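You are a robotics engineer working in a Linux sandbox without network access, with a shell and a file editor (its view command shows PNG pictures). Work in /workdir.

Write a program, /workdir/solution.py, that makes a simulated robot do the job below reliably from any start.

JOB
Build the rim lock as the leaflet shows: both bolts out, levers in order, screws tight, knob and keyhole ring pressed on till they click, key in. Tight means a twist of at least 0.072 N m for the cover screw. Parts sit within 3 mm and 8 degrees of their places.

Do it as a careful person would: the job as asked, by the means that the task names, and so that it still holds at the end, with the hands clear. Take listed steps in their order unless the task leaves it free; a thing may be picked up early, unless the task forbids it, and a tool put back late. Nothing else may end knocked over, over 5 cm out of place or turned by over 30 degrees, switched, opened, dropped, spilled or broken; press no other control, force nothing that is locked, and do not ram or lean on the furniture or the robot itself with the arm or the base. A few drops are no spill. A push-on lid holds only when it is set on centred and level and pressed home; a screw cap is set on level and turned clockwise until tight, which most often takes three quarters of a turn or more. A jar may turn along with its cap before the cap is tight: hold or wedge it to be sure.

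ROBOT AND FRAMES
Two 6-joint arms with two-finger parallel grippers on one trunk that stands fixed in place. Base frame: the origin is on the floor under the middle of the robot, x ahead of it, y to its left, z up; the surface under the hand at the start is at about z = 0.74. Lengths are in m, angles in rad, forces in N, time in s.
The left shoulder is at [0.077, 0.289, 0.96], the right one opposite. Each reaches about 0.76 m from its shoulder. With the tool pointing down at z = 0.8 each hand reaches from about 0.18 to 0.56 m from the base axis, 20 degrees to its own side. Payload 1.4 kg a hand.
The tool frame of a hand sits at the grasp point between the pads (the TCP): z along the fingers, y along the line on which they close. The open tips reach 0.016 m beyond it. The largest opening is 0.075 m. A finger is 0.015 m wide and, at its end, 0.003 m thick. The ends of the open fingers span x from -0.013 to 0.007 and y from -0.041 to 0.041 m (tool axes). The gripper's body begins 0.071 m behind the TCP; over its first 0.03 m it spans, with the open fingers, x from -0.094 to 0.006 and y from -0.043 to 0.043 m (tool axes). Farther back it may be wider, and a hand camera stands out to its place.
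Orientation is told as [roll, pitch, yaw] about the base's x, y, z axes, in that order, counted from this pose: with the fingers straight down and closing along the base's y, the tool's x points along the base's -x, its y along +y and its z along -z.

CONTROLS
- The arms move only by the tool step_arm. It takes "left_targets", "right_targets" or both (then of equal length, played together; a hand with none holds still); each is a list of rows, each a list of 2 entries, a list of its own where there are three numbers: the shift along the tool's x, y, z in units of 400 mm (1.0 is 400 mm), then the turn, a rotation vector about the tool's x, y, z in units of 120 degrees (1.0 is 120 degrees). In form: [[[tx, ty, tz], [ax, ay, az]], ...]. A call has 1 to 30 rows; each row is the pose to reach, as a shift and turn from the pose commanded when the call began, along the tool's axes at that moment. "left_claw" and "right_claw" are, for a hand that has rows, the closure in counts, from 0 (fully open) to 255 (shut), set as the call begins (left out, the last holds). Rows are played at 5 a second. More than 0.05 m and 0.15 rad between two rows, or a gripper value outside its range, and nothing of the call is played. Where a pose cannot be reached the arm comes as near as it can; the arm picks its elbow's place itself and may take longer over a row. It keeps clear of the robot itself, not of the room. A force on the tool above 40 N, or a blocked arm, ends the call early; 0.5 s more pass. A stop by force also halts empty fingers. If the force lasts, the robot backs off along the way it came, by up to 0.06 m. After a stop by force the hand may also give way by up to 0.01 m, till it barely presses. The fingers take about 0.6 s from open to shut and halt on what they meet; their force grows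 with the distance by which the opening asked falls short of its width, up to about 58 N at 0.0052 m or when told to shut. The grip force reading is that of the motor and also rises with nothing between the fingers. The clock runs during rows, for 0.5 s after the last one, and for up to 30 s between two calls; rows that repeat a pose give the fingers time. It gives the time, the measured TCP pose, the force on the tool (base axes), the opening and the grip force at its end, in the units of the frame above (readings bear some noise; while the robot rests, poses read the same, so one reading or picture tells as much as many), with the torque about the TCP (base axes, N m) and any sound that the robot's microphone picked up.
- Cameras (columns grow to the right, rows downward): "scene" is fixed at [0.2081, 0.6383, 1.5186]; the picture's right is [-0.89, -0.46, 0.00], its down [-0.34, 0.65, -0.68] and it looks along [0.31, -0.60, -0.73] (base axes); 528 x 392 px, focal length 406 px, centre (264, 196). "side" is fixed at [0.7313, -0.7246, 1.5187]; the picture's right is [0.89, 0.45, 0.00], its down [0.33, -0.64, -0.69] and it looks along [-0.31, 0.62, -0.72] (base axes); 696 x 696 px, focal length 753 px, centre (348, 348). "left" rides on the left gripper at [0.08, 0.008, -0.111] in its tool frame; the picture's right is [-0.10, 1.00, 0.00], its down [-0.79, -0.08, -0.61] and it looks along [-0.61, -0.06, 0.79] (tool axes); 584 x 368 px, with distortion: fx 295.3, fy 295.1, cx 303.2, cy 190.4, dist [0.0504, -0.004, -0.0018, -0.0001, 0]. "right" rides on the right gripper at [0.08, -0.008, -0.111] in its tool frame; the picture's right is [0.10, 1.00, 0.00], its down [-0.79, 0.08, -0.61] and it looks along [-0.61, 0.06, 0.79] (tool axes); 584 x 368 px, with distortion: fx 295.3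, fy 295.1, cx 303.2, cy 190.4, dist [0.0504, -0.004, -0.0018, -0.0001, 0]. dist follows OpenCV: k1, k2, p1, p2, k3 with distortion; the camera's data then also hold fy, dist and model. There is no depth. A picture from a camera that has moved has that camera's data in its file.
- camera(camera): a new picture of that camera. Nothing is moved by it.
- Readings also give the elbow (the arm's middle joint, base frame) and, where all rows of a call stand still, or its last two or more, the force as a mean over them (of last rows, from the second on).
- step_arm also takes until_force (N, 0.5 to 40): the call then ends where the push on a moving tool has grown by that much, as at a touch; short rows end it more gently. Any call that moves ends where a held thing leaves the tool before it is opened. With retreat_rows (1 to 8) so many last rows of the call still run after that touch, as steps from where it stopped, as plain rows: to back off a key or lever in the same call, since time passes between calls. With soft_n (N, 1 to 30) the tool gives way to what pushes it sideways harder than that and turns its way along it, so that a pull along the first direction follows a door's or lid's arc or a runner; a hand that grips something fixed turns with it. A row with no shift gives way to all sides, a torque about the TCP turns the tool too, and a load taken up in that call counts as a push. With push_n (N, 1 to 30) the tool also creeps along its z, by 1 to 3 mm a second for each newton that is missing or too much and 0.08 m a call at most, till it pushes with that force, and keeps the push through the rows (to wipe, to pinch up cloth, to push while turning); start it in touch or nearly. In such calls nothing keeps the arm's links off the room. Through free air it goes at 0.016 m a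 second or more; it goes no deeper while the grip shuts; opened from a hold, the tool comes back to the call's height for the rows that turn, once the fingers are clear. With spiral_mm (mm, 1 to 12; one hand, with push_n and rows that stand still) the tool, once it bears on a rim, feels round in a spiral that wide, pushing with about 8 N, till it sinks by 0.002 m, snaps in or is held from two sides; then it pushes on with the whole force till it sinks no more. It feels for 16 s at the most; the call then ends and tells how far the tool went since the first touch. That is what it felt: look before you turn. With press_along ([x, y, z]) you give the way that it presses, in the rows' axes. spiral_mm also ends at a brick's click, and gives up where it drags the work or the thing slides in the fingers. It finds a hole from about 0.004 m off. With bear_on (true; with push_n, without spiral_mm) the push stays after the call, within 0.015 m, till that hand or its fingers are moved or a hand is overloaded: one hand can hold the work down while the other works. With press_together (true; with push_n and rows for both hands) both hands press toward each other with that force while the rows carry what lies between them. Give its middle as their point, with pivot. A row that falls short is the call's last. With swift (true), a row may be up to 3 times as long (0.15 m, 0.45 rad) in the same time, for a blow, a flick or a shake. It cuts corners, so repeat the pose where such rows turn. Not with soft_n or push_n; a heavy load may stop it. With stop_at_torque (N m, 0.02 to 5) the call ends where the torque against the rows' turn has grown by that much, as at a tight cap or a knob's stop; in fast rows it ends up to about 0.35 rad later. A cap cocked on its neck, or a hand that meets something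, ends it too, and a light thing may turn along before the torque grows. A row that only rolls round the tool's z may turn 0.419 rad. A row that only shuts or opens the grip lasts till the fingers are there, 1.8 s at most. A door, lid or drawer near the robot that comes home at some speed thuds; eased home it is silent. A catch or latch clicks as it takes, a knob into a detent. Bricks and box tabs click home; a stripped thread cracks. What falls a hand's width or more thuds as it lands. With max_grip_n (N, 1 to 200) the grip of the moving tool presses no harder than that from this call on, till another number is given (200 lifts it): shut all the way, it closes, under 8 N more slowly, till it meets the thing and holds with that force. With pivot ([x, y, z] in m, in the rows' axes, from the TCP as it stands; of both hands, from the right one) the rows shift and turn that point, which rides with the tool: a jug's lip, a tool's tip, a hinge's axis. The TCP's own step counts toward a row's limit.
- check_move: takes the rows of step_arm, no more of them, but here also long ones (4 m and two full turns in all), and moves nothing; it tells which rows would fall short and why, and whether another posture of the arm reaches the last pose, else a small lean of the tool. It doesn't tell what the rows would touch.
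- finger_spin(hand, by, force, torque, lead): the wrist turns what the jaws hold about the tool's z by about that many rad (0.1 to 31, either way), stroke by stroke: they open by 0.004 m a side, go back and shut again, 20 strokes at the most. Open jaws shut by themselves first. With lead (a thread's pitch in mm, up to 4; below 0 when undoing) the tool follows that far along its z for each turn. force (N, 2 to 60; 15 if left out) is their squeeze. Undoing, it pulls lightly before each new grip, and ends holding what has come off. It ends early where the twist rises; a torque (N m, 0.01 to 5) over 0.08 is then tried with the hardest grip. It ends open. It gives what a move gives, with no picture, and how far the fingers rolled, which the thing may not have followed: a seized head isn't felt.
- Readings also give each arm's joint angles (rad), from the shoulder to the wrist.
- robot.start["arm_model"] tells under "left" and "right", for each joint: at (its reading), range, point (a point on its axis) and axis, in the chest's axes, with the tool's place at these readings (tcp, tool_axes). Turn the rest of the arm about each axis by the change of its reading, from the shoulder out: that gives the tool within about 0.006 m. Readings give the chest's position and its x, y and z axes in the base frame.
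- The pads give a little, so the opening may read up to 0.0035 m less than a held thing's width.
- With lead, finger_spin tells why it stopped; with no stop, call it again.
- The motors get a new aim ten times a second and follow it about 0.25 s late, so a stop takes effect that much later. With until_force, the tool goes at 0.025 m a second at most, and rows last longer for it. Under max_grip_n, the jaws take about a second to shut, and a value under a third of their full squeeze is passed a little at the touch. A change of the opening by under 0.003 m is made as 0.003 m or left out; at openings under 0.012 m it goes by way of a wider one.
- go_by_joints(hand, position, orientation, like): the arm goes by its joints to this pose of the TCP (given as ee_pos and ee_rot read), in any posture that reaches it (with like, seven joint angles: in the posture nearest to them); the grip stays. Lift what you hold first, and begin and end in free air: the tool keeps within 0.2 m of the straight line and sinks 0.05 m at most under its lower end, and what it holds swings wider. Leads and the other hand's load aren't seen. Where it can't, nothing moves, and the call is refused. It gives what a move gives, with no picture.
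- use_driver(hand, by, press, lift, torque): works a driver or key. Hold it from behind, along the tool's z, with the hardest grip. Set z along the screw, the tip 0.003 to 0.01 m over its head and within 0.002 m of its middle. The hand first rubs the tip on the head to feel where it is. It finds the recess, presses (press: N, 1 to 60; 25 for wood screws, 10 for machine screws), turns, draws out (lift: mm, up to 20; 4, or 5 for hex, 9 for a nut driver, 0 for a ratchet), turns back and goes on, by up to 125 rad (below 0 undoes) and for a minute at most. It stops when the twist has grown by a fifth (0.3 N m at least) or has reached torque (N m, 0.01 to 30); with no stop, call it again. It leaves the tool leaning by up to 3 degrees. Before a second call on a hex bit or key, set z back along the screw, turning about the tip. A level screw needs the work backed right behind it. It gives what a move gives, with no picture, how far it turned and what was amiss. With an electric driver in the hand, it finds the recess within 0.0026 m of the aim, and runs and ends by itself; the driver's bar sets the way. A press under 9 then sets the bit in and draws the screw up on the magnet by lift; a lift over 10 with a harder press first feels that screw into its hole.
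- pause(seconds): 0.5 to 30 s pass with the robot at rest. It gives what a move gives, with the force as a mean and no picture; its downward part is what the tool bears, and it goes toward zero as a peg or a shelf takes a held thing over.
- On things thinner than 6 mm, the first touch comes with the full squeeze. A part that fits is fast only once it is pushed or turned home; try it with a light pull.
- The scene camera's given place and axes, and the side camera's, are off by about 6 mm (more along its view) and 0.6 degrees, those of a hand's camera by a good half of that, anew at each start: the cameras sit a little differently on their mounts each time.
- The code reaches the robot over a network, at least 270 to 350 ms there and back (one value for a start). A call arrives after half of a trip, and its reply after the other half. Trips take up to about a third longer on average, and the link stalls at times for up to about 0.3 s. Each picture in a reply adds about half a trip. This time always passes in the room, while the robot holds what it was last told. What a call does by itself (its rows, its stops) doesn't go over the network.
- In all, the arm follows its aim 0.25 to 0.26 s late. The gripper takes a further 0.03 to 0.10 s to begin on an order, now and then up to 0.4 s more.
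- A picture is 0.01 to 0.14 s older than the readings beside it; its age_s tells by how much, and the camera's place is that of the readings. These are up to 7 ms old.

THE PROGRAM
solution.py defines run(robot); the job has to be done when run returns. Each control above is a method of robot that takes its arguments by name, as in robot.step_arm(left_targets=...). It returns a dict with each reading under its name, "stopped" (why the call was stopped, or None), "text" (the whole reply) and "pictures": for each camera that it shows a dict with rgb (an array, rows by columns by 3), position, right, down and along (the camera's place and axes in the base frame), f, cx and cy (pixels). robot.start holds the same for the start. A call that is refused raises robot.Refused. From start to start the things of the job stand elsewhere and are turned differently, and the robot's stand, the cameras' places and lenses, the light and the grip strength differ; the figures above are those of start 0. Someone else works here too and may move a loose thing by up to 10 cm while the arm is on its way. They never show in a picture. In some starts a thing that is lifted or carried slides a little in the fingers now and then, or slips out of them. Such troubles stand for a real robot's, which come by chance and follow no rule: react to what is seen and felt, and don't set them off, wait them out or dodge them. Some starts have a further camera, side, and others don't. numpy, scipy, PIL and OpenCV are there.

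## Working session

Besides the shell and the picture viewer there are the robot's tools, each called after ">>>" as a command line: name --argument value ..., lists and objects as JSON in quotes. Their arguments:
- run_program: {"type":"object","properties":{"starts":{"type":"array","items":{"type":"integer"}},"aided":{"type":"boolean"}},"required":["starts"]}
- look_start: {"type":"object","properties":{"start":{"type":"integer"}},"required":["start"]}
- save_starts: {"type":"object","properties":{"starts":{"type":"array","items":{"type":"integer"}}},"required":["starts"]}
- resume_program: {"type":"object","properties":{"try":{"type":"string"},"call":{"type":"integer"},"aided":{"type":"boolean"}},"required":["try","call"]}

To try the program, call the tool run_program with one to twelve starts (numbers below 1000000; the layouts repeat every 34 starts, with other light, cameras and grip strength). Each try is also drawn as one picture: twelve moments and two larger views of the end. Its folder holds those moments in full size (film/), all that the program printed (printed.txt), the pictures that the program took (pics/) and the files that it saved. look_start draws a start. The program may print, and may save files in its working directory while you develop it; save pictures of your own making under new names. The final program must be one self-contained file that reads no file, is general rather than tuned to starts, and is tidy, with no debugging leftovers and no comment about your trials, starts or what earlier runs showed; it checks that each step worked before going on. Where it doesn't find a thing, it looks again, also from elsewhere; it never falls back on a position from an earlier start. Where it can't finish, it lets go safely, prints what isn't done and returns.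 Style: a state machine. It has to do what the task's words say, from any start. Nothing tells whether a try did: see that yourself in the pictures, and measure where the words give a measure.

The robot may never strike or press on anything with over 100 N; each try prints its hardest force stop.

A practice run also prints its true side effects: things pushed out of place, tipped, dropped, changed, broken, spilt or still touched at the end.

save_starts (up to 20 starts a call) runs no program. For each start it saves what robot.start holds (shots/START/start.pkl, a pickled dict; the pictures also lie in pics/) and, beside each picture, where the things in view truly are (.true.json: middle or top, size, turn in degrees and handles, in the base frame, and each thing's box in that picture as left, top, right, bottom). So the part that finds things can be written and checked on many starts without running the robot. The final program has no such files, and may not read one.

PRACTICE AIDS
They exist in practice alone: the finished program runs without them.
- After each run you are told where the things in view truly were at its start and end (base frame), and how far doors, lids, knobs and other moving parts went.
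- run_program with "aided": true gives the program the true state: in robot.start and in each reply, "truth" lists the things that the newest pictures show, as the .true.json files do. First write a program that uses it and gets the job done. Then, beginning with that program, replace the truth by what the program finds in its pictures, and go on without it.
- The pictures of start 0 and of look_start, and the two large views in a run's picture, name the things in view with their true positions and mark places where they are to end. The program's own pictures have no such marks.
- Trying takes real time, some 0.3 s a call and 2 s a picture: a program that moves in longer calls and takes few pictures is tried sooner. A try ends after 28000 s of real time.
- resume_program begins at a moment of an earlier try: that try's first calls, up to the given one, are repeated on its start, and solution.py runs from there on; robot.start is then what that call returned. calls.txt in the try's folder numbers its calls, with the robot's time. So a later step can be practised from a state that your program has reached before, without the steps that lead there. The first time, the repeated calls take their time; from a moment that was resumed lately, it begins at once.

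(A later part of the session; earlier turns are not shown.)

```bash
cd /workdir; cat src/c_shapes.py
```

```text
# ---------------------------------------------------------------- the things on the bench
# The case's frame has its origin on the table, x toward the bolts and y toward the keyhole.

PIVOT, HUB, KEYHOLE, RING_SEAT = (-18, 12), (-44, -18), (8, 33), (8, 37)
SCREW_HOLES, DOWELS = ((-60, 30), (58, 43)), ((-26, 46), (-66, -46))
LATCH_LINE, FLOOR, RIM, LID = -38, 12, 31, 34
WIDEST = 75.0
# Sections through a finger, in the tool's frame: z, x from, x to, y from, y to.
FINGER = np.array([(16, -6.8, 5.1, 0, 2.8), (-11.6, -27.1, 6.3, 0, 6.7), (-50, -63.5, 6.3, 3, 22.5),
                   (-66, -63.5, 6.3, 3, 22.5)])


def case_shape():
    wall = (arc(73, 54, 2, 0, 90) + arc(-73, 54, 2, 90, 180) + arc(-73, -54, 2, 180, 270) + arc(73, -54, 2, 270, 360)
            + [(75, -48.9), (71, -48.9), (71, -52), (-71, -52), (-71, 52), (71, 52), (71, 24.9), (75, 24.9)])
    solids = [Prism(rect(-100, 100, -75, 75, 5), 0, 8), box(-89, -77, -20, 20, 8, 16),
              Prism(rect(-75, 75, -56, 56, 2), 8, FLOOR), Prism(wall, FLOOR, RIM), box(71, 75, -27.1, -0.9, FLOOR, RIM),
              post(*PIVOT, 2.7, FLOOR, 30.5, chamfer=0.6), post(-35.6, -48, 2, FLOOR, 26),
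              post(*KEYHOLE, 6, FLOOR, 17, bore=3.9), post(*HUB, 12, FLOOR, 16, bore=10)]
    solids += [post(*xy, 5.9, FLOOR, RIM, bore=2.7) for xy in SCREW_HOLES]
    solids += [post(*xy, 2.4, FLOOR, 35.2, chamfer=0.6) for xy in DOWELS]
    for s in (1, -1):
        solids += [box(x, x + 24, *sorted((s * 57.4, s * 70.2)), 8, 16) for x in (-64, 40)]
        solids += [box(26, 50, *sorted((LATCH_LINE + s * 6.8, LATCH_LINE + s * 10)), FLOOR, 19.5),
                   box(20, 26, *sorted((LATCH_LINE + s * 5.4, LATCH_LINE + s * 10)), FLOOR, 27)]
    return Shape(*solids)


def cover_shape():
    keyhole = arc(*KEYHOLE, 3.95, 127, 413) + [(10.4, 45.6), (5.6, 45.6)]
    holes = [arc(*xy, 3.1) for xy in SCREW_HOLES + DOWELS] + [keyhole, arc(*HUB, 6.25)]
    return Shape(Prism(rect(-75, 75, -56, 56, 2), 0, 3, holes), post(*HUB, 11.9, 3, 14.5, bore=6.25),
                 Prism(arc(*RING_SEAT, 11.9), 3, 7.2, [keyhole]))


def lever_shape():
    outline = (arc(0, 0, 9.5, 98, 262) + [(32.5, -14)] + arc(61, -11, 3, 270, 360) + arc(61, 11, 3, 0, 90)
               + [(33.5, 14), (30, 10.2), (26.5, 9.2), (23, 10.2), (20.3, 12.3)])
    return Shape(Prism(outline, 0, 3, [arc(0, 0, 3.35), rect(34.3, 41.8, -5.6, 5.6), rect(48.3, 56, -5.6, 5.6)]))


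def key_shape():
    a = np.linspace(0, 2 * np.pi, 76)
    return Shape(post(0, 0, 3, 0, 63), box(-1.5, 1.5, 0, 11, 5.7, 17.7),
                 Wire(np.c_[14.2 * np.sin(a), 0 * a, 73.5 - 9.7 * np.cos(a)], 1.8))


def knob_shape():
    a = np.radians(np.linspace(-90, 90, 25))
    return Shape(post(0, 0, 11.2, 0, 30), Lathe(np.c_[24.4 * np.cos(a), 32.3 + 16 * np.sin(a)]))


def finger_solids(side, gap=0.0):
    """One finger with its pad at y = gap."""
    corners = [[(x, side * (gap + y), z) for x in (x0, x1) for y in (y0, y1)] for z, x0, x1, y0, y1 in FINGER]
    return [Hull(a + b) for a, b in zip(corners, corners[1:])]


CASE, COVER, LEVER, KEY, KNOB = case_shape(), cover_shape(), lever_shape(), key_shape(), knob_shape()
RACK = Shape(box(-18, 72, -145, 145, 0, 6), box(14.8, 19.2, -140, 140, 6, 14), box(55, 59.5, -140, 140, 6, 14))
STAND = Shape(box(-60, 20, -22, 22, 0, 18), box(20, 100.5, -22, 22, 0, 11))
DEADBOLT = Shape(Prism(rect(-9.5, 70.5, -10, 10), 0, 3, [arc(0, 0, 3.6, 90, 270) + arc(13.5, 0, 3.6, -90, 90)]),
                 box(70.5, 106.6, -12, 12, 0, 16), box(49.8, 53.8, -2, 2, 3, 19))
LATCH = Shape(box(0, 5.2, -5, 5, 0, 15.5), box(5.2, 110.5, -5, 5, 0, 3.5),
              Prism([(110.5, -10), (132.4, -10), (144.5, 6), (144.5, 10), (110.5, 10)], 0, 16))
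FOLLOWER = Shape(post(0, 0, 8.9, 0, 18, bore=7), Prism(arc(0, 0, 8), 0, 18, [rect(-4.5, 4.5, -4.5, 4.5)]),
                 box(8, 31, -3.5, 3.5, 7, 12))
SPRING = Shape(post(0, 0, 5.6, -13.5, 13.5))
SCREW = Shape(post(0, 0, 2.45, 0, 14), post(0, 0, 4.4, 14, 17.8, chamfer=0.6))
SPINDLE = Shape(box(-4, 4, -4, 4, 0, 34), post(0, 0, 3.85, 34, 54, chamfer=1))
ROSE = Shape(Lathe([(12.45, 0), (23, 0), (23, 2.2), (20.9, 4.9), (17, 7.2), (12.45, 7.6)]))
RING = Shape(post(0, 0, 16, 0, 9, bore=12.7))
FINGERS = {side: Shape(*finger_solids(side)) for side in (1, -1)}
OPEN_JAWS = Shape(*finger_solids(1, WIDEST / 2), *finger_solids(-1, WIDEST / 2))
PALM = Shape(box(-94, 9, -46, 46, -100, -50))
```

```bash
cd /workdir; cat src/f_arm.py src/e_kin.py
```

```text
# ---------------------------------------------------------------- one arm

def hand_points(opening):
    """Points on the fingers, palm, wrist and camera, in the tool's frame."""
    points = []
    for z in (16, 14, 11, 8, 4, 0, -5, -11, -18, -26, -37, -50):
        back, front, inner, outer = (np.interp(-z, -FINGER[:, 0], column) for column in FINGER.T[1:])
        points += [(x, side * (opening / 2 + y), z) for x in np.linspace(back, front, 5 if z > 6 else 7)
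                   for y in (inner, outer) for side in (1, -1)]
    points += itertools.product(np.linspace(-94, 9, 6), np.linspace(-48, 48, 6), [-55])
    points += itertools.product((-94, -44, 9), (-48, 48), (-80, -105))
    points += itertools.product((-85, -44, -5), (-38, 38), (-140, -200))
    points += itertools.product((40, 74, 102), (-20, 20), (-104, -132))
    return np.array(points)


def hand_shapes(opening):
    return [(FINGERS[side], pose((0, side * opening / 2, 0))) for side in (1, -1)] + [(PALM, pose())]


def leaflet_gap(points, work_x):
    """How far sets of points stay from where the leaflet may lean, behind the work."""
    return (np.maximum(610, work_x + 15)[..., None] + 0.55 * (points[..., 2] - TABLE) - points[..., 0]).min(-1)


def glide(start, end, stride=30.0):
    """Evenly spaced poses on the straight way from start to end."""
    shift, swing = end[:3, 3] - start[:3, 3], rotvec(end[:3, :3] @ start[:3, :3].T)
    count = int(max(np.linalg.norm(shift) / stride, np.linalg.norm(swing) / 0.1)) + 1
    return [nudged(start, np.r_[shift, swing] * k / count, start[:3, 3]) for k in range(1, count + 1)]


def camera_pose(picture):
    axes = np.array([picture["right"], picture["down"], picture["along"]]).T
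    return pose(np.array(picture["position"]) * 1000, Rotation.from_matrix(axes).as_matrix())


class Arm:
    """Moves one hand in true coordinates and takes its pictures.

    The motors' readings are off by a constant angle and a little sag at each joint, and the
    camera and the shoulder sit a little off their mounts. `errors` holds all that once it has
    been measured. The first joint also has some play, which is kept track of as it turns.
    """
    SAFE_HEIGHT = TABLE + 115
    LAG = np.array([2.2, 4.3, 1.5, 1.0, 3.7, 3.3]) / 1000
    ERROR_DOUBT = np.r_[np.radians([2.0] * 6), 5e-5, 8e-5, 2e-4, 2e-4, sigmas(1.2, 0.4), sigmas(5, 0.7)]
    PLAY = 0.0015
    ATTITUDES = [turn(Z, yaw) @ turn(Y, -tilt) @ turn(X, lean) @ HAND_DOWN
                 for yaw in range(-165, 180, 15) for tilt in (-20, -10, 0, 10, 20, 30) for lean in (-15, 0, 15)]

    def __init__(self, robot, side):
        self.robot, self.side = robot, side
        self.sign = 1 if side == "left" else -1
        self.linkage = Linkage(robot.start["arm_model"][side], np.array(robot.start["chest position"]))
        self.swing, self.play_taken = 0.0, 0.0
        self.take(robot.start)
        self.aim, self.aim_known = self.reading, False
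        self.mount = inv(self.reading) @ camera_pose(robot.start["pictures"][side])
        self.errors = np.zeros(len(self.ERROR_DOUBT))
        self.load = np.zeros((0, 3))

    def take(self, reply):
        """Keeps the readings of a reply."""
        orientation = Rotation.from_euler("xyz", reply[f"{self.side}_ee_rot"]).as_matrix() @ HAND_DOWN
        reading = pose(np.array(reply[f"{self.side}_ee_pos"]) * 1000, orientation)
        swing = self.linkage.joints(reading)[0]
        self.swing, self.play_taken = swing, np.clip(self.play_taken + self.swing - swing, -self.PLAY, self.PLAY)
        self.reading = nudged(reading, np.r_[0, 0, 0, Z * self.play_taken], self.linkage.base)
        self.opening = reply[f"{self.side}_opening"] * 1000
        self.reply = reply

    # ---- readings and true poses

    def camera(self, reading, errors):
        joints = self.linkage.joints(reading)
        frames = self.linkage.frames(joints)
        weight = apply(reading, (-44, 0, -110))
        levers = [np.cross(f[:3, k], f[:3, 3] - weight)[2] for f, k in zip(frames[1:5], Linkage.AXES[1:5])]
        joints += errors[:6] + np.r_[0, errors[6:10] * levers, 0]
        camera = self.linkage.tool(joints) @ self.mount @ pose(errors[10:13], rot(errors[13:16]))
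        return nudged(camera, errors[16:], self.linkage.base)

    def true_pose(self, reading):
        return self.camera(reading, self.errors) @ inv(self.mount)

    @property
    def tool(self):
        return self.true_pose(self.reading)

    def rough_joints(self, tools):
        shoulder = nudged(pose(), self.errors[16:], self.linkage.base)
        mount = self.mount @ pose(self.errors[10:13], rot(self.errors[13:16]))
        return self.linkage.joints(inv(shoulder) @ tools @ self.mount @ inv(mount)) - self.errors[:6]

    def leeway(self, tools):
        return self.linkage.leeway(self.rough_joints(tools))

    def reading_for(self, tool):
        if self.leeway(tool) < -3:
            raise Setback(f"a pose is out of the {self.side} arm's reach")
        reading = self.linkage.tool(self.rough_joints(tool))
        return reading @ inv(self.true_pose(reading)) @ tool

    # ---- moves

    def play(self, aims, **options):
        """Commands a row of poses, given as the motors read them."""
        for first in range(0, len(aims), 30):
            chunk = aims[first:first + 30]
            steps = [inv(self.aim) @ aim for aim in chunk]
            rows = [[list(s[:3, 3] / 400), list(np.degrees(rotvec(s[:3, :3])) / 120)] for s in steps]
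            self.take(self.robot.step_arm(**{f"{self.side}_targets": rows}, **options))
            self.aim = chunk[-1]
            if self.reply["stopped"]:
                self.aim, self.aim_known = self.reading, False
                raise Setback(self.reply["stopped"])

    def move(self, target, stride=15.0):
        """Goes straight to a pose, aiming past it by as much as the joints' friction holds back."""
        joints = self.linkage.joints(self.reading_for(target))
        lead = self.LAG * np.tanh((joints - self.linkage.joints(self.reading)) / 0.004)
        self.play(glide(self.aim, self.linkage.tool(joints + np.nan_to_num(lead)), stride))

    def settle(self, target, within=1.0, point=(0, 0, 0), tries=8):
        """Corrects the aim until a point of the tool lies that near its place."""
        wanted = self.reading_for(target)
        for _ in range(tries):
            now = apply(self.reading, point)
            miss, swing = apply(wanted, point) - now, rotvec(wanted[:3, :3] @ self.reading[:3, :3].T)
            if np.linalg.norm(miss * (1, 1, 0.6)) < within and np.linalg.norm(swing) < 0.008:
                break
            self.play(glide(self.aim, nudged(self.aim, np.r_[0.8 * miss, 0.5 * swing], now), 5.0))

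    def raised(self, reading):
        """The pose straight above at which the hand and its load clear everything on the bench."""
        lowest = apply(reading, np.vstack([hand_points(0), self.load]))[:, 2].min()
        return shifted(reading, Z * max(0.0, self.SAFE_HEIGHT - lowest))

    def climb(self, reading):
        """Joint angles on the way up from a pose; the wrist gives way where it meets a limit."""
        way = [self.linkage.joints(reading)]
        for higher in glide(reading, self.raised(reading), 20.0):
            joints = self.linkage.joints(higher)
            if np.isfinite(joints).all():
                way.append(joints)
        return np.clip(way, self.linkage.limits[:, 0] + 0.02, self.linkage.limits[:, 1] - 0.02)

    def travel(self, target):
        """Goes up, across and down to a pose in free air."""
        up, down = self.climb(self.reading), self.climb(self.reading_for(target))
        across = np.linspace(up[-1], down[-1], int(np.abs(down[-1] - up[-1]).max() / 0.07) + 2)
        if not self.aim_known:
            self.follow(self.linkage.tool(up))
            self.regain_aim()
            up = up[-1:]
        self.follow([*self.linkage.tool(up[1:]), *map(self.raised, self.linkage.tool(across[1:-1])),
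                     *self.linkage.tool(down[::-1])])

    def follow(self, poses):
        self.play([aim for a, b in zip([self.aim, *poses], poses) for aim in glide(a, b, 40.0)])

    def regain_aim(self):
        """Commands an absolute pose, so that the relative rows count from a known one."""
        angles = Rotation.from_matrix(self.aim[:3, :3] @ HAND_DOWN).as_euler("xyz")
        self.take(self.robot.go_by_joints(hand=self.side, position=list(self.aim[:3, 3] / 1000),
                                          orientation=list(angles)))
        self.aim_known = True

    def set_opening(self, width, force=200):
        claw = int(np.clip(round(255 * (1 - width / 75)), 0, 255))
        self.play([self.aim] * 4, max_grip_n=force, **{f"{self.side}_claw": claw})

    def park(self):
        rest = pose((230, self.sign * 400, 960), turn(Z, self.sign * 20) @ HAND_DOWN)
        if np.linalg.norm((self.tool - rest)[:3, 3]) > 40:
            self.travel(rest)

    # ---- pictures

    def place(self, view):
        """Sets the camera's pose and the hand's shapes of a picture by the present calibration."""
        view.camera = self.camera(view.reading, self.errors)
        view.hand = [(shape, inv(self.mount) @ where) for shape, where in view.shapes]

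    def look(self):
        self.take(self.robot.pause(seconds=0.5))
        view = View(self.robot.camera(camera=self.side)["pictures"][self.side])
        view.arm, view.reading, view.shapes = self, self.reading, hand_shapes(self.opening)
        self.place(view)
        return view

    def find_eye(self, pictures):
        """Measures where the camera sits on the hand, from pictures of the open fingers."""
        hand = pose(Z * 2 * TABLE)
        match = Match([View(picture, hand @ self.mount) for picture in pictures], OPEN_JAWS)
        sight = pose(hand[:3, 3], self.mount[:3, :3])
        jaws = match.search(hand, sight, steps(12, 0.7), steps(12, 0.7), steps(9, 3), [0], [0], [0])
        self.mount = inv(match.refine(jaws, hand, sigmas(4, 0.4))) @ hand @ self.mount

    def vantages(self, spot, distance, headroom=70):
        """Reachable poses from which the camera has a spot in plain sight, and how slantwise it sees it."""
        sight = self.mount[:3, :3] @ unit(np.array([0, -0.27, 1]))
        tools = np.array([pose(spot - r @ (self.mount[:3, 3] + sight * distance), r) for r in self.ATTITUDES])
        points = apply_each(tools, hand_points(WIDEST))
        clear = (points[..., 2].min(1) > TABLE + headroom) & (leaflet_gap(points, 0) > 0)
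        tools = tools[clear & (self.leeway(tools) > 5)]
        return tools, np.degrees(np.arccos(-tools[:, 2, :3] @ sight))

    def effort(self, tools):
        """Degrees by which the busiest joint has to turn to get to each pose."""
        return np.degrees(np.abs(self.rough_joints(tools) - self.linkage.joints(self.reading)).max(-1))

    def look_at(self, spot, distance):
        tools, slant = self.vantages(spot, distance)
        if not len(tools):
            raise Setback(f"the {self.side} camera cannot be brought to a place")
        self.travel(tools[np.argmin(np.maximum(slant, 22) + 0.25 * self.effort(tools))])
        return self.look()

# ---------------------------------------------------------------- arm geometry

def spun(axis, angles):
    """Poses that turn about the x, y or z axis (0, 1 or 2) by an array of angles."""
    i, j = (axis + 1) % 3, (axis + 2) % 3
    t = np.tile(np.eye(4), (*np.shape(angles), 1, 1))
    t[..., i, i] = t[..., j, j] = np.cos(angles)
    t[..., j, i] = np.sin(angles)
    t[..., i, j] = -t[..., j, i]
    return t


class Linkage:
    """Kinematics of one arm. At zero the upper arm stands, the forearm is level and the hand hangs."""
    AXES = (2, 1, 1, 1, 0, 2)

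    def __init__(self, model, chest):
        moving = [0, 1, 3, 4, 5, 6]
        at, limits, axes, points = (np.array(model[k])[moving] for k in ("at", "range", "axis", "point"))
        points = (points + chest) * 1000
        tool = pose((np.array(model["tcp"]) + chest) * 1000, Rotation.from_matrix(model["tool_axes"]).as_matrix().T)
        wrist = points[4] + axes[4] * ((points[5] - points[4]) @ axes[4])
        self.base = np.r_[points[0, :2], points[1, 2]]
        self.lengths = np.linalg.norm(np.diff([self.base, *points[1:4], wrist], axis=0), axis=1)
        self.wrist = apply(inv(tool), wrist)
        offset, upper, fore, drop = self.lengths
        self.links = [pose(self.base), pose(X * offset), pose(Z * upper), pose(X * fore), pose(-Z * drop), pose()]
        self.flange = inv(pose(self.wrist, HAND_DOWN))
        start = self.joints(tool)
        signs = np.sign([frame[:3, k] @ axis for frame, k, axis in zip(self.frames(start), self.AXES, axes)])
        self.limits = np.sort(start[:, None] + signs[:, None] * (limits - at[:, None]))

    def frames(self, joints):
        """The pose of each link, and last that of the tool."""
        frames = [np.eye(4)]
        for link, axis, angle in zip(self.links, self.AXES, np.moveaxis(joints, -1, 0)):
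            frames.append(frames[-1] @ link @ spun(axis, angle))
        return frames[1:] + [frames[-1] @ self.flange]

    def tool(self, joints):
        return self.frames(joints)[-1]

    def joints(self, tool):
        """Joint angles for tool poses; NaN where the arm is too short."""
        offset, upper, fore, drop = self.lengths
        x, y, z = np.moveaxis(tool[..., :3, :3] @ self.wrist + tool[..., :3, 3] - self.base, -1, 0)
        yaw = np.arctan2(y, x)
        m = spun(2, -yaw)[..., :3, :3] @ tool[..., :3, :3] @ HAND_DOWN
        pitch = np.arctan2(m[..., 0, 2], m[..., 2, 2])
        out, up = np.hypot(x, y) - offset + drop * np.sin(pitch), z + drop * np.cos(pitch)
        span = np.hypot(out, up)
        with np.errstate(invalid="ignore"):
            shoulder = np.arctan2(out, up) - np.arccos((upper ** 2 + span ** 2 - fore ** 2) / (2 * upper * span))
            elbow = np.arcsin((upper ** 2 + fore ** 2 - span ** 2) / (2 * upper * fore))
            side = -np.arcsin(m[..., 1, 2])
        return np.stack([yaw, shoulder, elbow, pitch - shoulder - elbow, side,
                         np.arctan2(m[..., 1, 0], m[..., 1, 1])], -1)

    def leeway(self, joints):
        """Degrees left to the nearest joint limit or to the stretched elbow."""
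        room = np.minimum(joints - self.limits[:, 0], self.limits[:, 1] - joints)
        room[..., 2] = np.minimum(room[..., 2], (joints[..., 2] + np.pi / 2 - 0.2) / 2)
        return np.degrees(np.nan_to_num(room.min(-1), nan=-1.0))
```

```bash
cd /workdir; cat src/d_view.py src/d_wfit.py src/e_find.py
```

```text
# ---------------------------------------------------------------- pictures and edge fitting

def sample(image, uv):
    """Bilinear samples of an image at an array of pixel positions."""
    count = uv[..., 0].size
    grid = np.zeros((count // 1024 + 1, 1024, 2), np.float32)
    grid.reshape(-1, 2)[:count] = uv.reshape(-1, 2)
    values = cv2.remap(image, grid, None, cv2.INTER_LINEAR, borderMode=cv2.BORDER_REPLICATE)
    return values.reshape(-1, *image.shape[2:])[:count].reshape(uv.shape[:-1] + image.shape[2:])


class View:
    """One picture of a hand camera, with the camera's pose and the hand's own shapes in its frame."""
    COLOURS = np.array([[0.3, 0.55, 0.15], [0.6, -0.6, 0.0], [0.4, 0.4, -0.8]], np.float32)

    def __init__(self, picture, camera=None):
        self.picture, self.rgb = picture, picture["rgb"]
        self.focal = np.array([picture["f"], picture["fy"]])
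        self.middle = np.array([picture["cx"], picture["cy"]]) - 0.5
        self.distortion = np.array(picture["dist"])
        self.camera = camera
        self.hand = []
        self._slopes = {}
        self.materials = None

    @property
    def eye(self):
        return self.camera[:3, 3]

    def project(self, points):
        """Pixel positions; points out of sight land far outside the picture."""
        local = (points - self.eye) @ self.camera[:3, :3]
        xy = local[..., :2] / np.maximum(local[..., 2:], 1e-3)
        xy = np.clip(xy, -2, 2)
        x, y = xy[..., 0], xy[..., 1]
        k1, k2, p1, p2 = self.distortion[:4]
        r = x * x + y * y
        skew = np.stack([2 * p1 * x * y + p2 * (r + 2 * x * x), p1 * (r + 2 * y * y) + 2 * p2 * x * y], -1)
        return (xy * (1 + k1 * r + k2 * r * r)[..., None] + skew) * self.focal + self.middle

    def rays(self, uv):
        """Directions, in the camera's axes, of some pixels."""
        xy = cv2.undistortPoints(((uv - self.middle) / self.focal)[:, None], np.eye(3), self.distortion)
        return np.c_[xy[:, 0], np.ones(len(uv))]

    def shows(self, uv, margin=3):
        return ((uv > margin) & (uv < np.array(self.rgb.shape[1::-1]) - 1 - margin)).all(-1)

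    def tints(self, blur):
        """Log of brightness, of green over red and of blue over green at each pixel."""
        r, g, b = np.moveaxis(np.log(cv2.GaussianBlur(self.rgb.astype(np.float32), (0, 0), blur) + 8), -1, 0)
        return np.dstack([(r + g + b) / 3, g - r, b - g])

    def slopes(self, cue, coarse):
        """Gradients as a tensor per pixel, scaled so that the picture's grain is about 1.

        The cue "shade" takes brightness and colour, "tint" only the table's green, which
        passes over the highlights on steel.
        """
        if (cue, coarse) not in self._slopes:
            if cue == "shade":
                image = cv2.GaussianBlur(self.rgb.astype(np.float32), (0, 0), 0.7) @ self.COLOURS.T
                least = 0.004 * cv2.GaussianBlur(image[..., 0], (0, 0), 4)[..., None] + 0.1
            else:
                image, least = self.tints(0.9)[..., 1:] * np.float32([1, 0]), 0.002
            gx, gy = (cv2.Scharr(image, cv2.CV_32F, *d) / 32 for d in ((1, 0), (0, 1)))
            scale = np.hypot(1.5 * np.median(np.abs(gx[:150:2, ::2]), axis=(0, 1)), least).astype(np.float32) * 1.7
            gx, gy = gx / scale, gy / scale
            tensor = np.dstack([(gx * gx).sum(2), (gx * gy).sum(2), (gy * gy).sum(2)])
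            if coarse:
                tensor = cv2.GaussianBlur(tensor / (1 + (tensor[..., :1] + tensor[..., 2:]) / 30), (0, 0), 1.0)
            self._slopes[cue, coarse] = tensor
        return self._slopes[cue, coarse]

    def contrast(self, uv, normals, cue, coarse=False):
        """Strength of the edge that runs across each normal, less that of one along it."""
        xx, xy, yy = np.moveaxis(sample(self.slopes(cue, coarse), uv), -1, 0)
        u, v = np.moveaxis(normals.astype(np.float32), -1, 0)
        across = np.maximum(xx * (u * u) + xy * (2 * u * v) + yy * (v * v), 0)
        return np.maximum(np.sqrt(across) - np.sqrt(np.maximum(xx + yy - across, 0)), 0)

    def hand_shapes(self):
        return [(shape, self.camera @ where) for shape, where in self.hand]

    def sees(self, points, things=()):
        """Tells which points lie in the picture, hidden neither by the hand nor by the things."""
        seen = self.shows(self.project(points))
        for shape, where in [*self.hand_shapes(), *things]:
            back = inv(where)
            seen[seen] = ~shape.hides(apply(back, points[seen]), apply(back, self.eye))
        return seen

    def visible_edges(self, shape, where, others=(), most=10000):
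        """Points and tangents, in the shape's frame, of its edges that this picture shows."""
        rows = shape.edges(apply(inv(where), self.eye))
        rows = rows[::len(rows) // most + 1]
        probes = apply(where, rows[:, :3] + 0.5 * rows[:, 6:])
        rows = rows[self.sees(probes, [(shape, where), *others]) & (probes[:, 2] > TABLE - 3)]
        return rows[:, :3], rows[:, 3:6]

    def outline(self, points, tangents):
        """Pixel positions, unit normals and lengths in pixels of edge pieces."""
        uv = self.project(points)
        along = self.project(points + tangents) - uv
        return uv, unit(along[..., ::-1] * (1, -1)), np.linalg.norm(along, axis=-1)

    def edge_offsets(self, uv, normals, spread, cue):
        """How far along each normal the picture's nearest edge lies, and how far to trust it."""
        steps = np.arange(-np.ceil(2.5 * spread + 1), np.ceil(2.5 * spread + 1) + 0.1, 0.5)
        across = normals[:, None]
        line, along = uv[:, None] + across * steps[:, None], across[..., ::-1] * (1, -1)
        profile = sum(self.contrast(line + s * along, across, cue) for s in (-1, 0, 1)) / 3
        before, here, after = profile[:, :-4], profile[:, 2:-2], profile[:, 4:]
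        peak = (here >= profile[:, 1:-3]) & (here > profile[:, 3:-1]) & (here > np.maximum(before, after))
        offsets = steps[2:-2] + 0.5 * (after - before) / np.maximum(2 * here - before - after, 1e-6)
        votes = peak * np.sqrt(here) * here ** 2 / (here ** 2 + 6) * np.exp(-0.5 * (offsets / spread) ** 2)
        return (votes * np.where(peak, offsets, 0)).sum(1) / (votes.sum(1) + 1e-9), votes.sum(1) / (votes.sum(1) + 0.7)



def twist_about(frame, twist):
    """The motion, in the base frame, of a twist given in the axes of `frame`."""
    return frame @ pose(twist[:3], rot(twist[3:])) @ inv(frame)


def pixel_motion(view, points, frame):
    """How the points' pixels move with each of the six parts of a twist."""
    axes = frame[:3, :3].T
    moves = [*axes, *np.cross(axes[:, None], points - frame[:3, 3])]
    uv = view.project(points)
    return np.stack([(view.project(points + 1e-3 * move) - uv) * 1e3 for move in moves], -1)


class Match:
    """Lays a shape's edges over those in some pictures."""

    def __init__(self, views, shape, others=(), cue="shade"):
        self.views, self.shape, self.others, self.cue = views, shape, others, cue
        self.covariance = None

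    def _edges(self, where, most):
        """For each picture, up to `most` of the visible edge pieces in the shape's own frame."""
        for view in self.views:
            points, tangents = view.visible_edges(self.shape, where, self.others, most)
            if len(points) > 5:
                yield view, points, tangents

    def search(self, guess, frame, *ranges):
        """The best of the poses on a grid of twists (six ranges, in mm and degrees) about `frame`."""
        twists = np.array(list(itertools.product(*ranges))) * sigmas(1, 1)
        total = -1e-4 * np.linalg.norm(twists, axis=1)
        for view, points, tangents in self._edges(guess, 500):
            points, tangents = apply(guess, points), tangents @ guess[:3, :3].T
            uv, normals, lengths = view.outline(points, tangents)
            motion = pixel_motion(view, points, frame).reshape(-1, 6)
            for chunk in np.array_split(np.arange(len(twists)), len(twists) // 2000 + 1):
                moved = uv + (twists[chunk] @ motion.T).reshape(len(chunk), -1, 2)
                contrast = view.contrast(moved, normals, self.cue, coarse=True)
                total[chunk] += (contrast / (contrast + 2)) @ np.minimum(lengths, 1.5)
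        return twist_about(frame, twists[total.argmax()]) @ guess

    def refine(self, guess, frame, doubt, spreads=(2.5, 1.5, 1, 0.7, 0.7)):
        """Least-squares pose near the guess; `doubt` holds the guess's spread in the axes of `frame`."""
        twist, where = np.zeros(6), guess
        for step, spread in enumerate(spreads):
            if step in (0, len(spreads) - 2):
                edges = list(self._edges(where, 2500))
            normal, pull = np.diag(doubt ** -2.0), -twist / doubt ** 2
            for view, points, tangents in edges:
                points = apply(where, points)
                uv, normals, lengths = view.outline(points, tangents @ where[:3, :3].T)
                offsets, trust = view.edge_offsets(uv, normals, spread, self.cue)
                rows = np.einsum("nik,ni->nk", pixel_motion(view, points, frame), normals)
                weights = trust * np.minimum(lengths, 1.5) / (2 + spread ** 2)
                normal += (rows.T * weights) @ rows
                pull += rows.T @ (weights * offsets)
            twist += np.linalg.solve(normal, pull * (1.5 if step < len(spreads) - 1 else 1))
            where = twist_about(frame, twist) @ guess
        axes = np.kron(np.eye(2), frame[:3, :3])
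        self.covariance = axes @ np.linalg.inv(normal) @ axes.T
        return where

    def score(self, where):
        """The share, from 0 to 1, of the shape's visible edges that the pictures bear out."""
        found, expected = 0.0, 15.0
        for view, points, tangents in self._edges(where, 1500):
            uv, normals, lengths = view.outline(apply(where, points), tangents @ where[:3, :3].T)
            found += view.edge_offsets(uv, normals, 0.7, self.cue)[1] @ np.minimum(lengths, 1.5)
            expected += np.minimum(lengths, 1.5).sum()
        return found / expected


# ---------------------------------------------------------------- finding things by their colours

def ramp(values, low, high):
    return np.clip((values - low) / (high - low), 0, 1)


def silhouette(view, things, grow):
    """Marks the pixels that some things may cover."""
    mask = np.zeros(view.rgb.shape[:2], np.uint8)
    for shape, where in things:
        for corners in shape.corners:
            points = apply(where, corners)
            points = points[(points - view.eye) @ view.camera[:3, 2] > 10]
            if len(points) > 2:
                cv2.fillConvexPoly(mask, cv2.convexHull(np.rint(view.project(points)).astype(np.int32)), 1)
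    return cv2.dilate(mask, np.ones((2 * grow + 1,) * 2, np.uint8)) > 0


def materials(view):
    """How much each pixel looks like each material, from 0 to 255, judged against the table near it."""
    tints = view.tints(0.8)
    light, green, blue = np.moveaxis(tints, -1, 0)
    free = ~silhouette(view, view.hand_shapes(), 4)
    teal = free & (green > 0.1) & (green < 0.45) & (blue < 0.7 * green + 0.02) & (blue > -0.15)
    usual = np.median(tints[teal], axis=0) if teal.sum() > 500 else np.array([4.9, 0.2, 0.0])
    plain = free & (np.abs(green - usual[1]) < 0.09) & (np.abs(blue - usual[2]) < 0.06)
    bright = (light > usual[0] + 0.3) & (green > -0.03) & (blue > -0.15)
    broad = cv2.morphologyEx((bright | ~free).astype(np.uint8), cv2.MORPH_OPEN, np.ones((61, 61), np.uint8)) > 0
    sunlit = free & bright & (broad | (green > 0.06))
    weights = ((plain & (light > usual[0] - 0.25)) | sunlit).astype(np.float32)[..., None]
    sums = cv2.GaussianBlur(np.dstack([tints * weights, weights]), (0, 0), 14)
    light, green, blue = np.moveaxis(tints - (sums[..., :3] + 0.01 * usual) / (sums[..., 3:] + 0.01), -1, 0)
    warm = ramp(-green - blue, 0.22, 0.42) * ramp(-blue, 0.02, 0.1)
    dark = ramp(-light, -0.3, -0.1) * ramp(blue - green, 0.1, 0.2) * (1 - warm)
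    foreign = np.maximum(ramp(-green, 0.04, 0.11), ramp(np.abs(blue), 0.1, 0.2))
    shares = {"free": free, "table": 1 - foreign, "warm": warm, "dark": dark, "steel": foreign * (1 - warm),
              "white": ramp(light, 0.05, 0.25) * foreign * ramp(blue, -0.22, -0.12),
              "yellow": ramp(-blue, 0.3, 0.5) * ramp(-green, 0.1, 0.2), "red": ramp(blue - green, 0.5, 0.8),
              "green": ramp(green - blue, 0.25, 0.5), "blue": ramp(blue, 0.2, 0.35)}
    return {name: (share * 255).astype(np.uint8) for name, share in shares.items()}


class Chart:
    """What some pictures show of a level plane, seen from above."""
    CELL = 2.0
    LOW, HIGH = np.array([150.0, -600.0]), np.array([830.0, 600.0])

    def __init__(self, views, height, known=()):
        eyes = np.array([view.eye[:2] for view in views])
        self.low = np.maximum(self.LOW, eyes.min(0) - 420)
        axes = [np.arange(a, b, self.CELL) for a, b in zip(self.low, np.minimum(self.HIGH, eyes.max(0) + 420))]
        self.cells = np.dstack([*np.meshgrid(*axes, indexing="ij"), np.full([len(a) for a in axes], height)])
        self.layers = []
        for view in views:
            view.materials = view.materials or materials(view)
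            uv = view.project(self.cells).astype(np.float32)
            clear = ((view.materials["free"] > 0) & ~silhouette(view, known, 2)).astype(np.float32)
            sight = self.cells - view.eye
            sharpness = (np.abs(sight[..., 2]) * 250 / (sight ** 2).sum(2)) ** 4
            self.layers.append((view, uv, cv2.remap(clear, uv, None, cv2.INTER_LINEAR) * sharpness.astype(np.float32)))

    def of(self, material):
        """From -1 to 1 how much each cell looks like the material; slightly below 0 where it was not seen."""
        votes = sum(weight * (cv2.remap(view.materials[material], uv, None, cv2.INTER_LINEAR) / np.float32(127.5) - 1)
                    for view, uv, weight in self.layers)
        return (votes - 0.0006) / (sum(weight for _, _, weight in self.layers) + 0.003)


def stencils(shape, rest, yaws):
    """For each yaw, weights over the shape's footprint and over a band round it."""
    points = apply(rest, shape.origin + (np.argwhere(shape.voxels) + 0.5) * shape.VOXEL)[:, :2]
    half = int(np.linalg.norm(points, axis=1).max() / Chart.CELL) + 10
    fine = np.zeros((4 * (2 * half + 1),) * 2, np.uint8)
    fine[tuple((4 * (points / Chart.CELL + half + 0.5)).astype(int).T)] = 1
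    fine = cv2.morphologyEx(fine, cv2.MORPH_CLOSE, np.ones((3, 3), np.uint8))
    away = ndimage.distance_transform_edt(1 - fine) * Chart.CELL / 4
    masks = np.dstack([fine, (away > 2 + shape.radius / 60) & (away < 7 + shape.radius / 20)]).astype(np.float32)
    masks = cv2.resize(masks, None, fx=0.25, fy=0.25, interpolation=cv2.INTER_AREA)
    for yaw in yaws:
        turned = cv2.warpAffine(masks, cv2.getRotationMatrix2D((half, half), yaw, 1), masks.shape[:2])
        yield np.moveaxis(turned / turned.sum((0, 1)), -1, 0)


def likely_places(part, rest, views, known, count):
    """The places at which the colours best suit the part, as (suitability, frame on the table)."""
    mark = part.mark or part.shape
    chart = Chart(views, TABLE + apply(rest, mark.centre)[2], known)
    inside = chart.of(part.colour)
    around = chart.of(part.ground) if part.ground else -inside
    yaws = [0.0] if part.is_round(rest) else np.arange(0, 360, np.clip(600 / mark.radius, 4, 20))
    fits = np.array([cv2.filter2D(inside, -1, inner, borderType=cv2.BORDER_CONSTANT)
                     + cv2.filter2D(around, -1, outer, borderType=cv2.BORDER_CONSTANT)
                     for inner, outer in stencils(mark, rest, yaws)]) / 2
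    best = fits.max(0)
    peaks = np.argwhere((best == ndimage.maximum_filter(best, int(mark.radius / 5) + 5)) & (best > 0.3))
    peaks = sorted(map(tuple, peaks), key=lambda cell: -best[cell])[:count]
    return [(best[i, j], flat(*chart.cells[i, j, :2], TABLE, yaws[fits[:, i, j].argmax()])) for i, j in peaks]


def best_views(views, shape, where, known, count):
    """The pictures that show most of a shape, and show it largest."""
    points = apply(where, shape.skin[::len(shape.skin) // 40 + 1])
    worth = [view.sees(points, known).mean() ** 2 * view.eye[2] / np.linalg.norm(view.eye - points.mean(0)) ** 2
             for view in views]
    return [views[k] for k in np.argsort(worth)[::-1][:count] if worth[k] > 0.3 * max(worth)]


def fit_lying(part, guess, views, known, shift, yaw):
    """Fits a part that lies within about that many mm and degrees of the guess."""
    match = Match(views, part.shape, known, part.cue)
    frame = pose(apply(guess, part.shape.centre))
    stride = max(1.0, shift / 6)
    yaws = [0] if part.is_round(guess) else steps(yaw, min(5.0, 150 * stride / part.shape.radius))
    guess = match.search(guess, frame, steps(shift, stride), steps(shift, stride), [0], [0], [0], yaws)
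    if part.rock:
        for scale in (1, 0.5):
            rock = steps(part.rock * scale, 4 * scale)
            guess = match.search(guess, frame, *[steps(6 * scale, 3 * scale)] * 2, rock, rock, rock, steps(2, 2) * scale)
    found = match.refine(guess, frame, part.looseness + sigmas((0, 0, 0.8), 0))
    return match.score(found), found


def colour_match(part, where, views, known):
    """From 0 to 1, how much of the part shows its colour."""
    points = (part.mark or part.shape).skin
    points = apply(where, points[::len(points) // 150 + 1])
    values = [sample(view.materials[part.colour], view.project(points))[view.sees(points, known)] for view in views]
    return np.concatenate([[0.0], *values]).mean() / 255


def search(part, rest, views, known, count=4):
    """Sightings of a part as (likelihood, pose), the best first."""
    sightings = []
    for suitability, place in likely_places(part, rest, views, known, count):
        chosen = best_views(views, part.shape, place @ rest, known, 3)
        for flip in (0,) if part.is_round(rest) else (0, 180):
            middle = pose(apply(rest, (part.mark or part.shape).centre) * (1, 1, 0))
            guess = place @ middle @ flat(0, 0, 0, flip) @ inv(middle) @ rest
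            score, found = fit_lying(part, guess, chosen, known, 4 + part.shape.radius / 30, 6 + 400 / part.shape.radius)
            sightings.append((score * suitability, found, score, suitability))
    return sorted(sightings, key=lambda s: -s[0])
```

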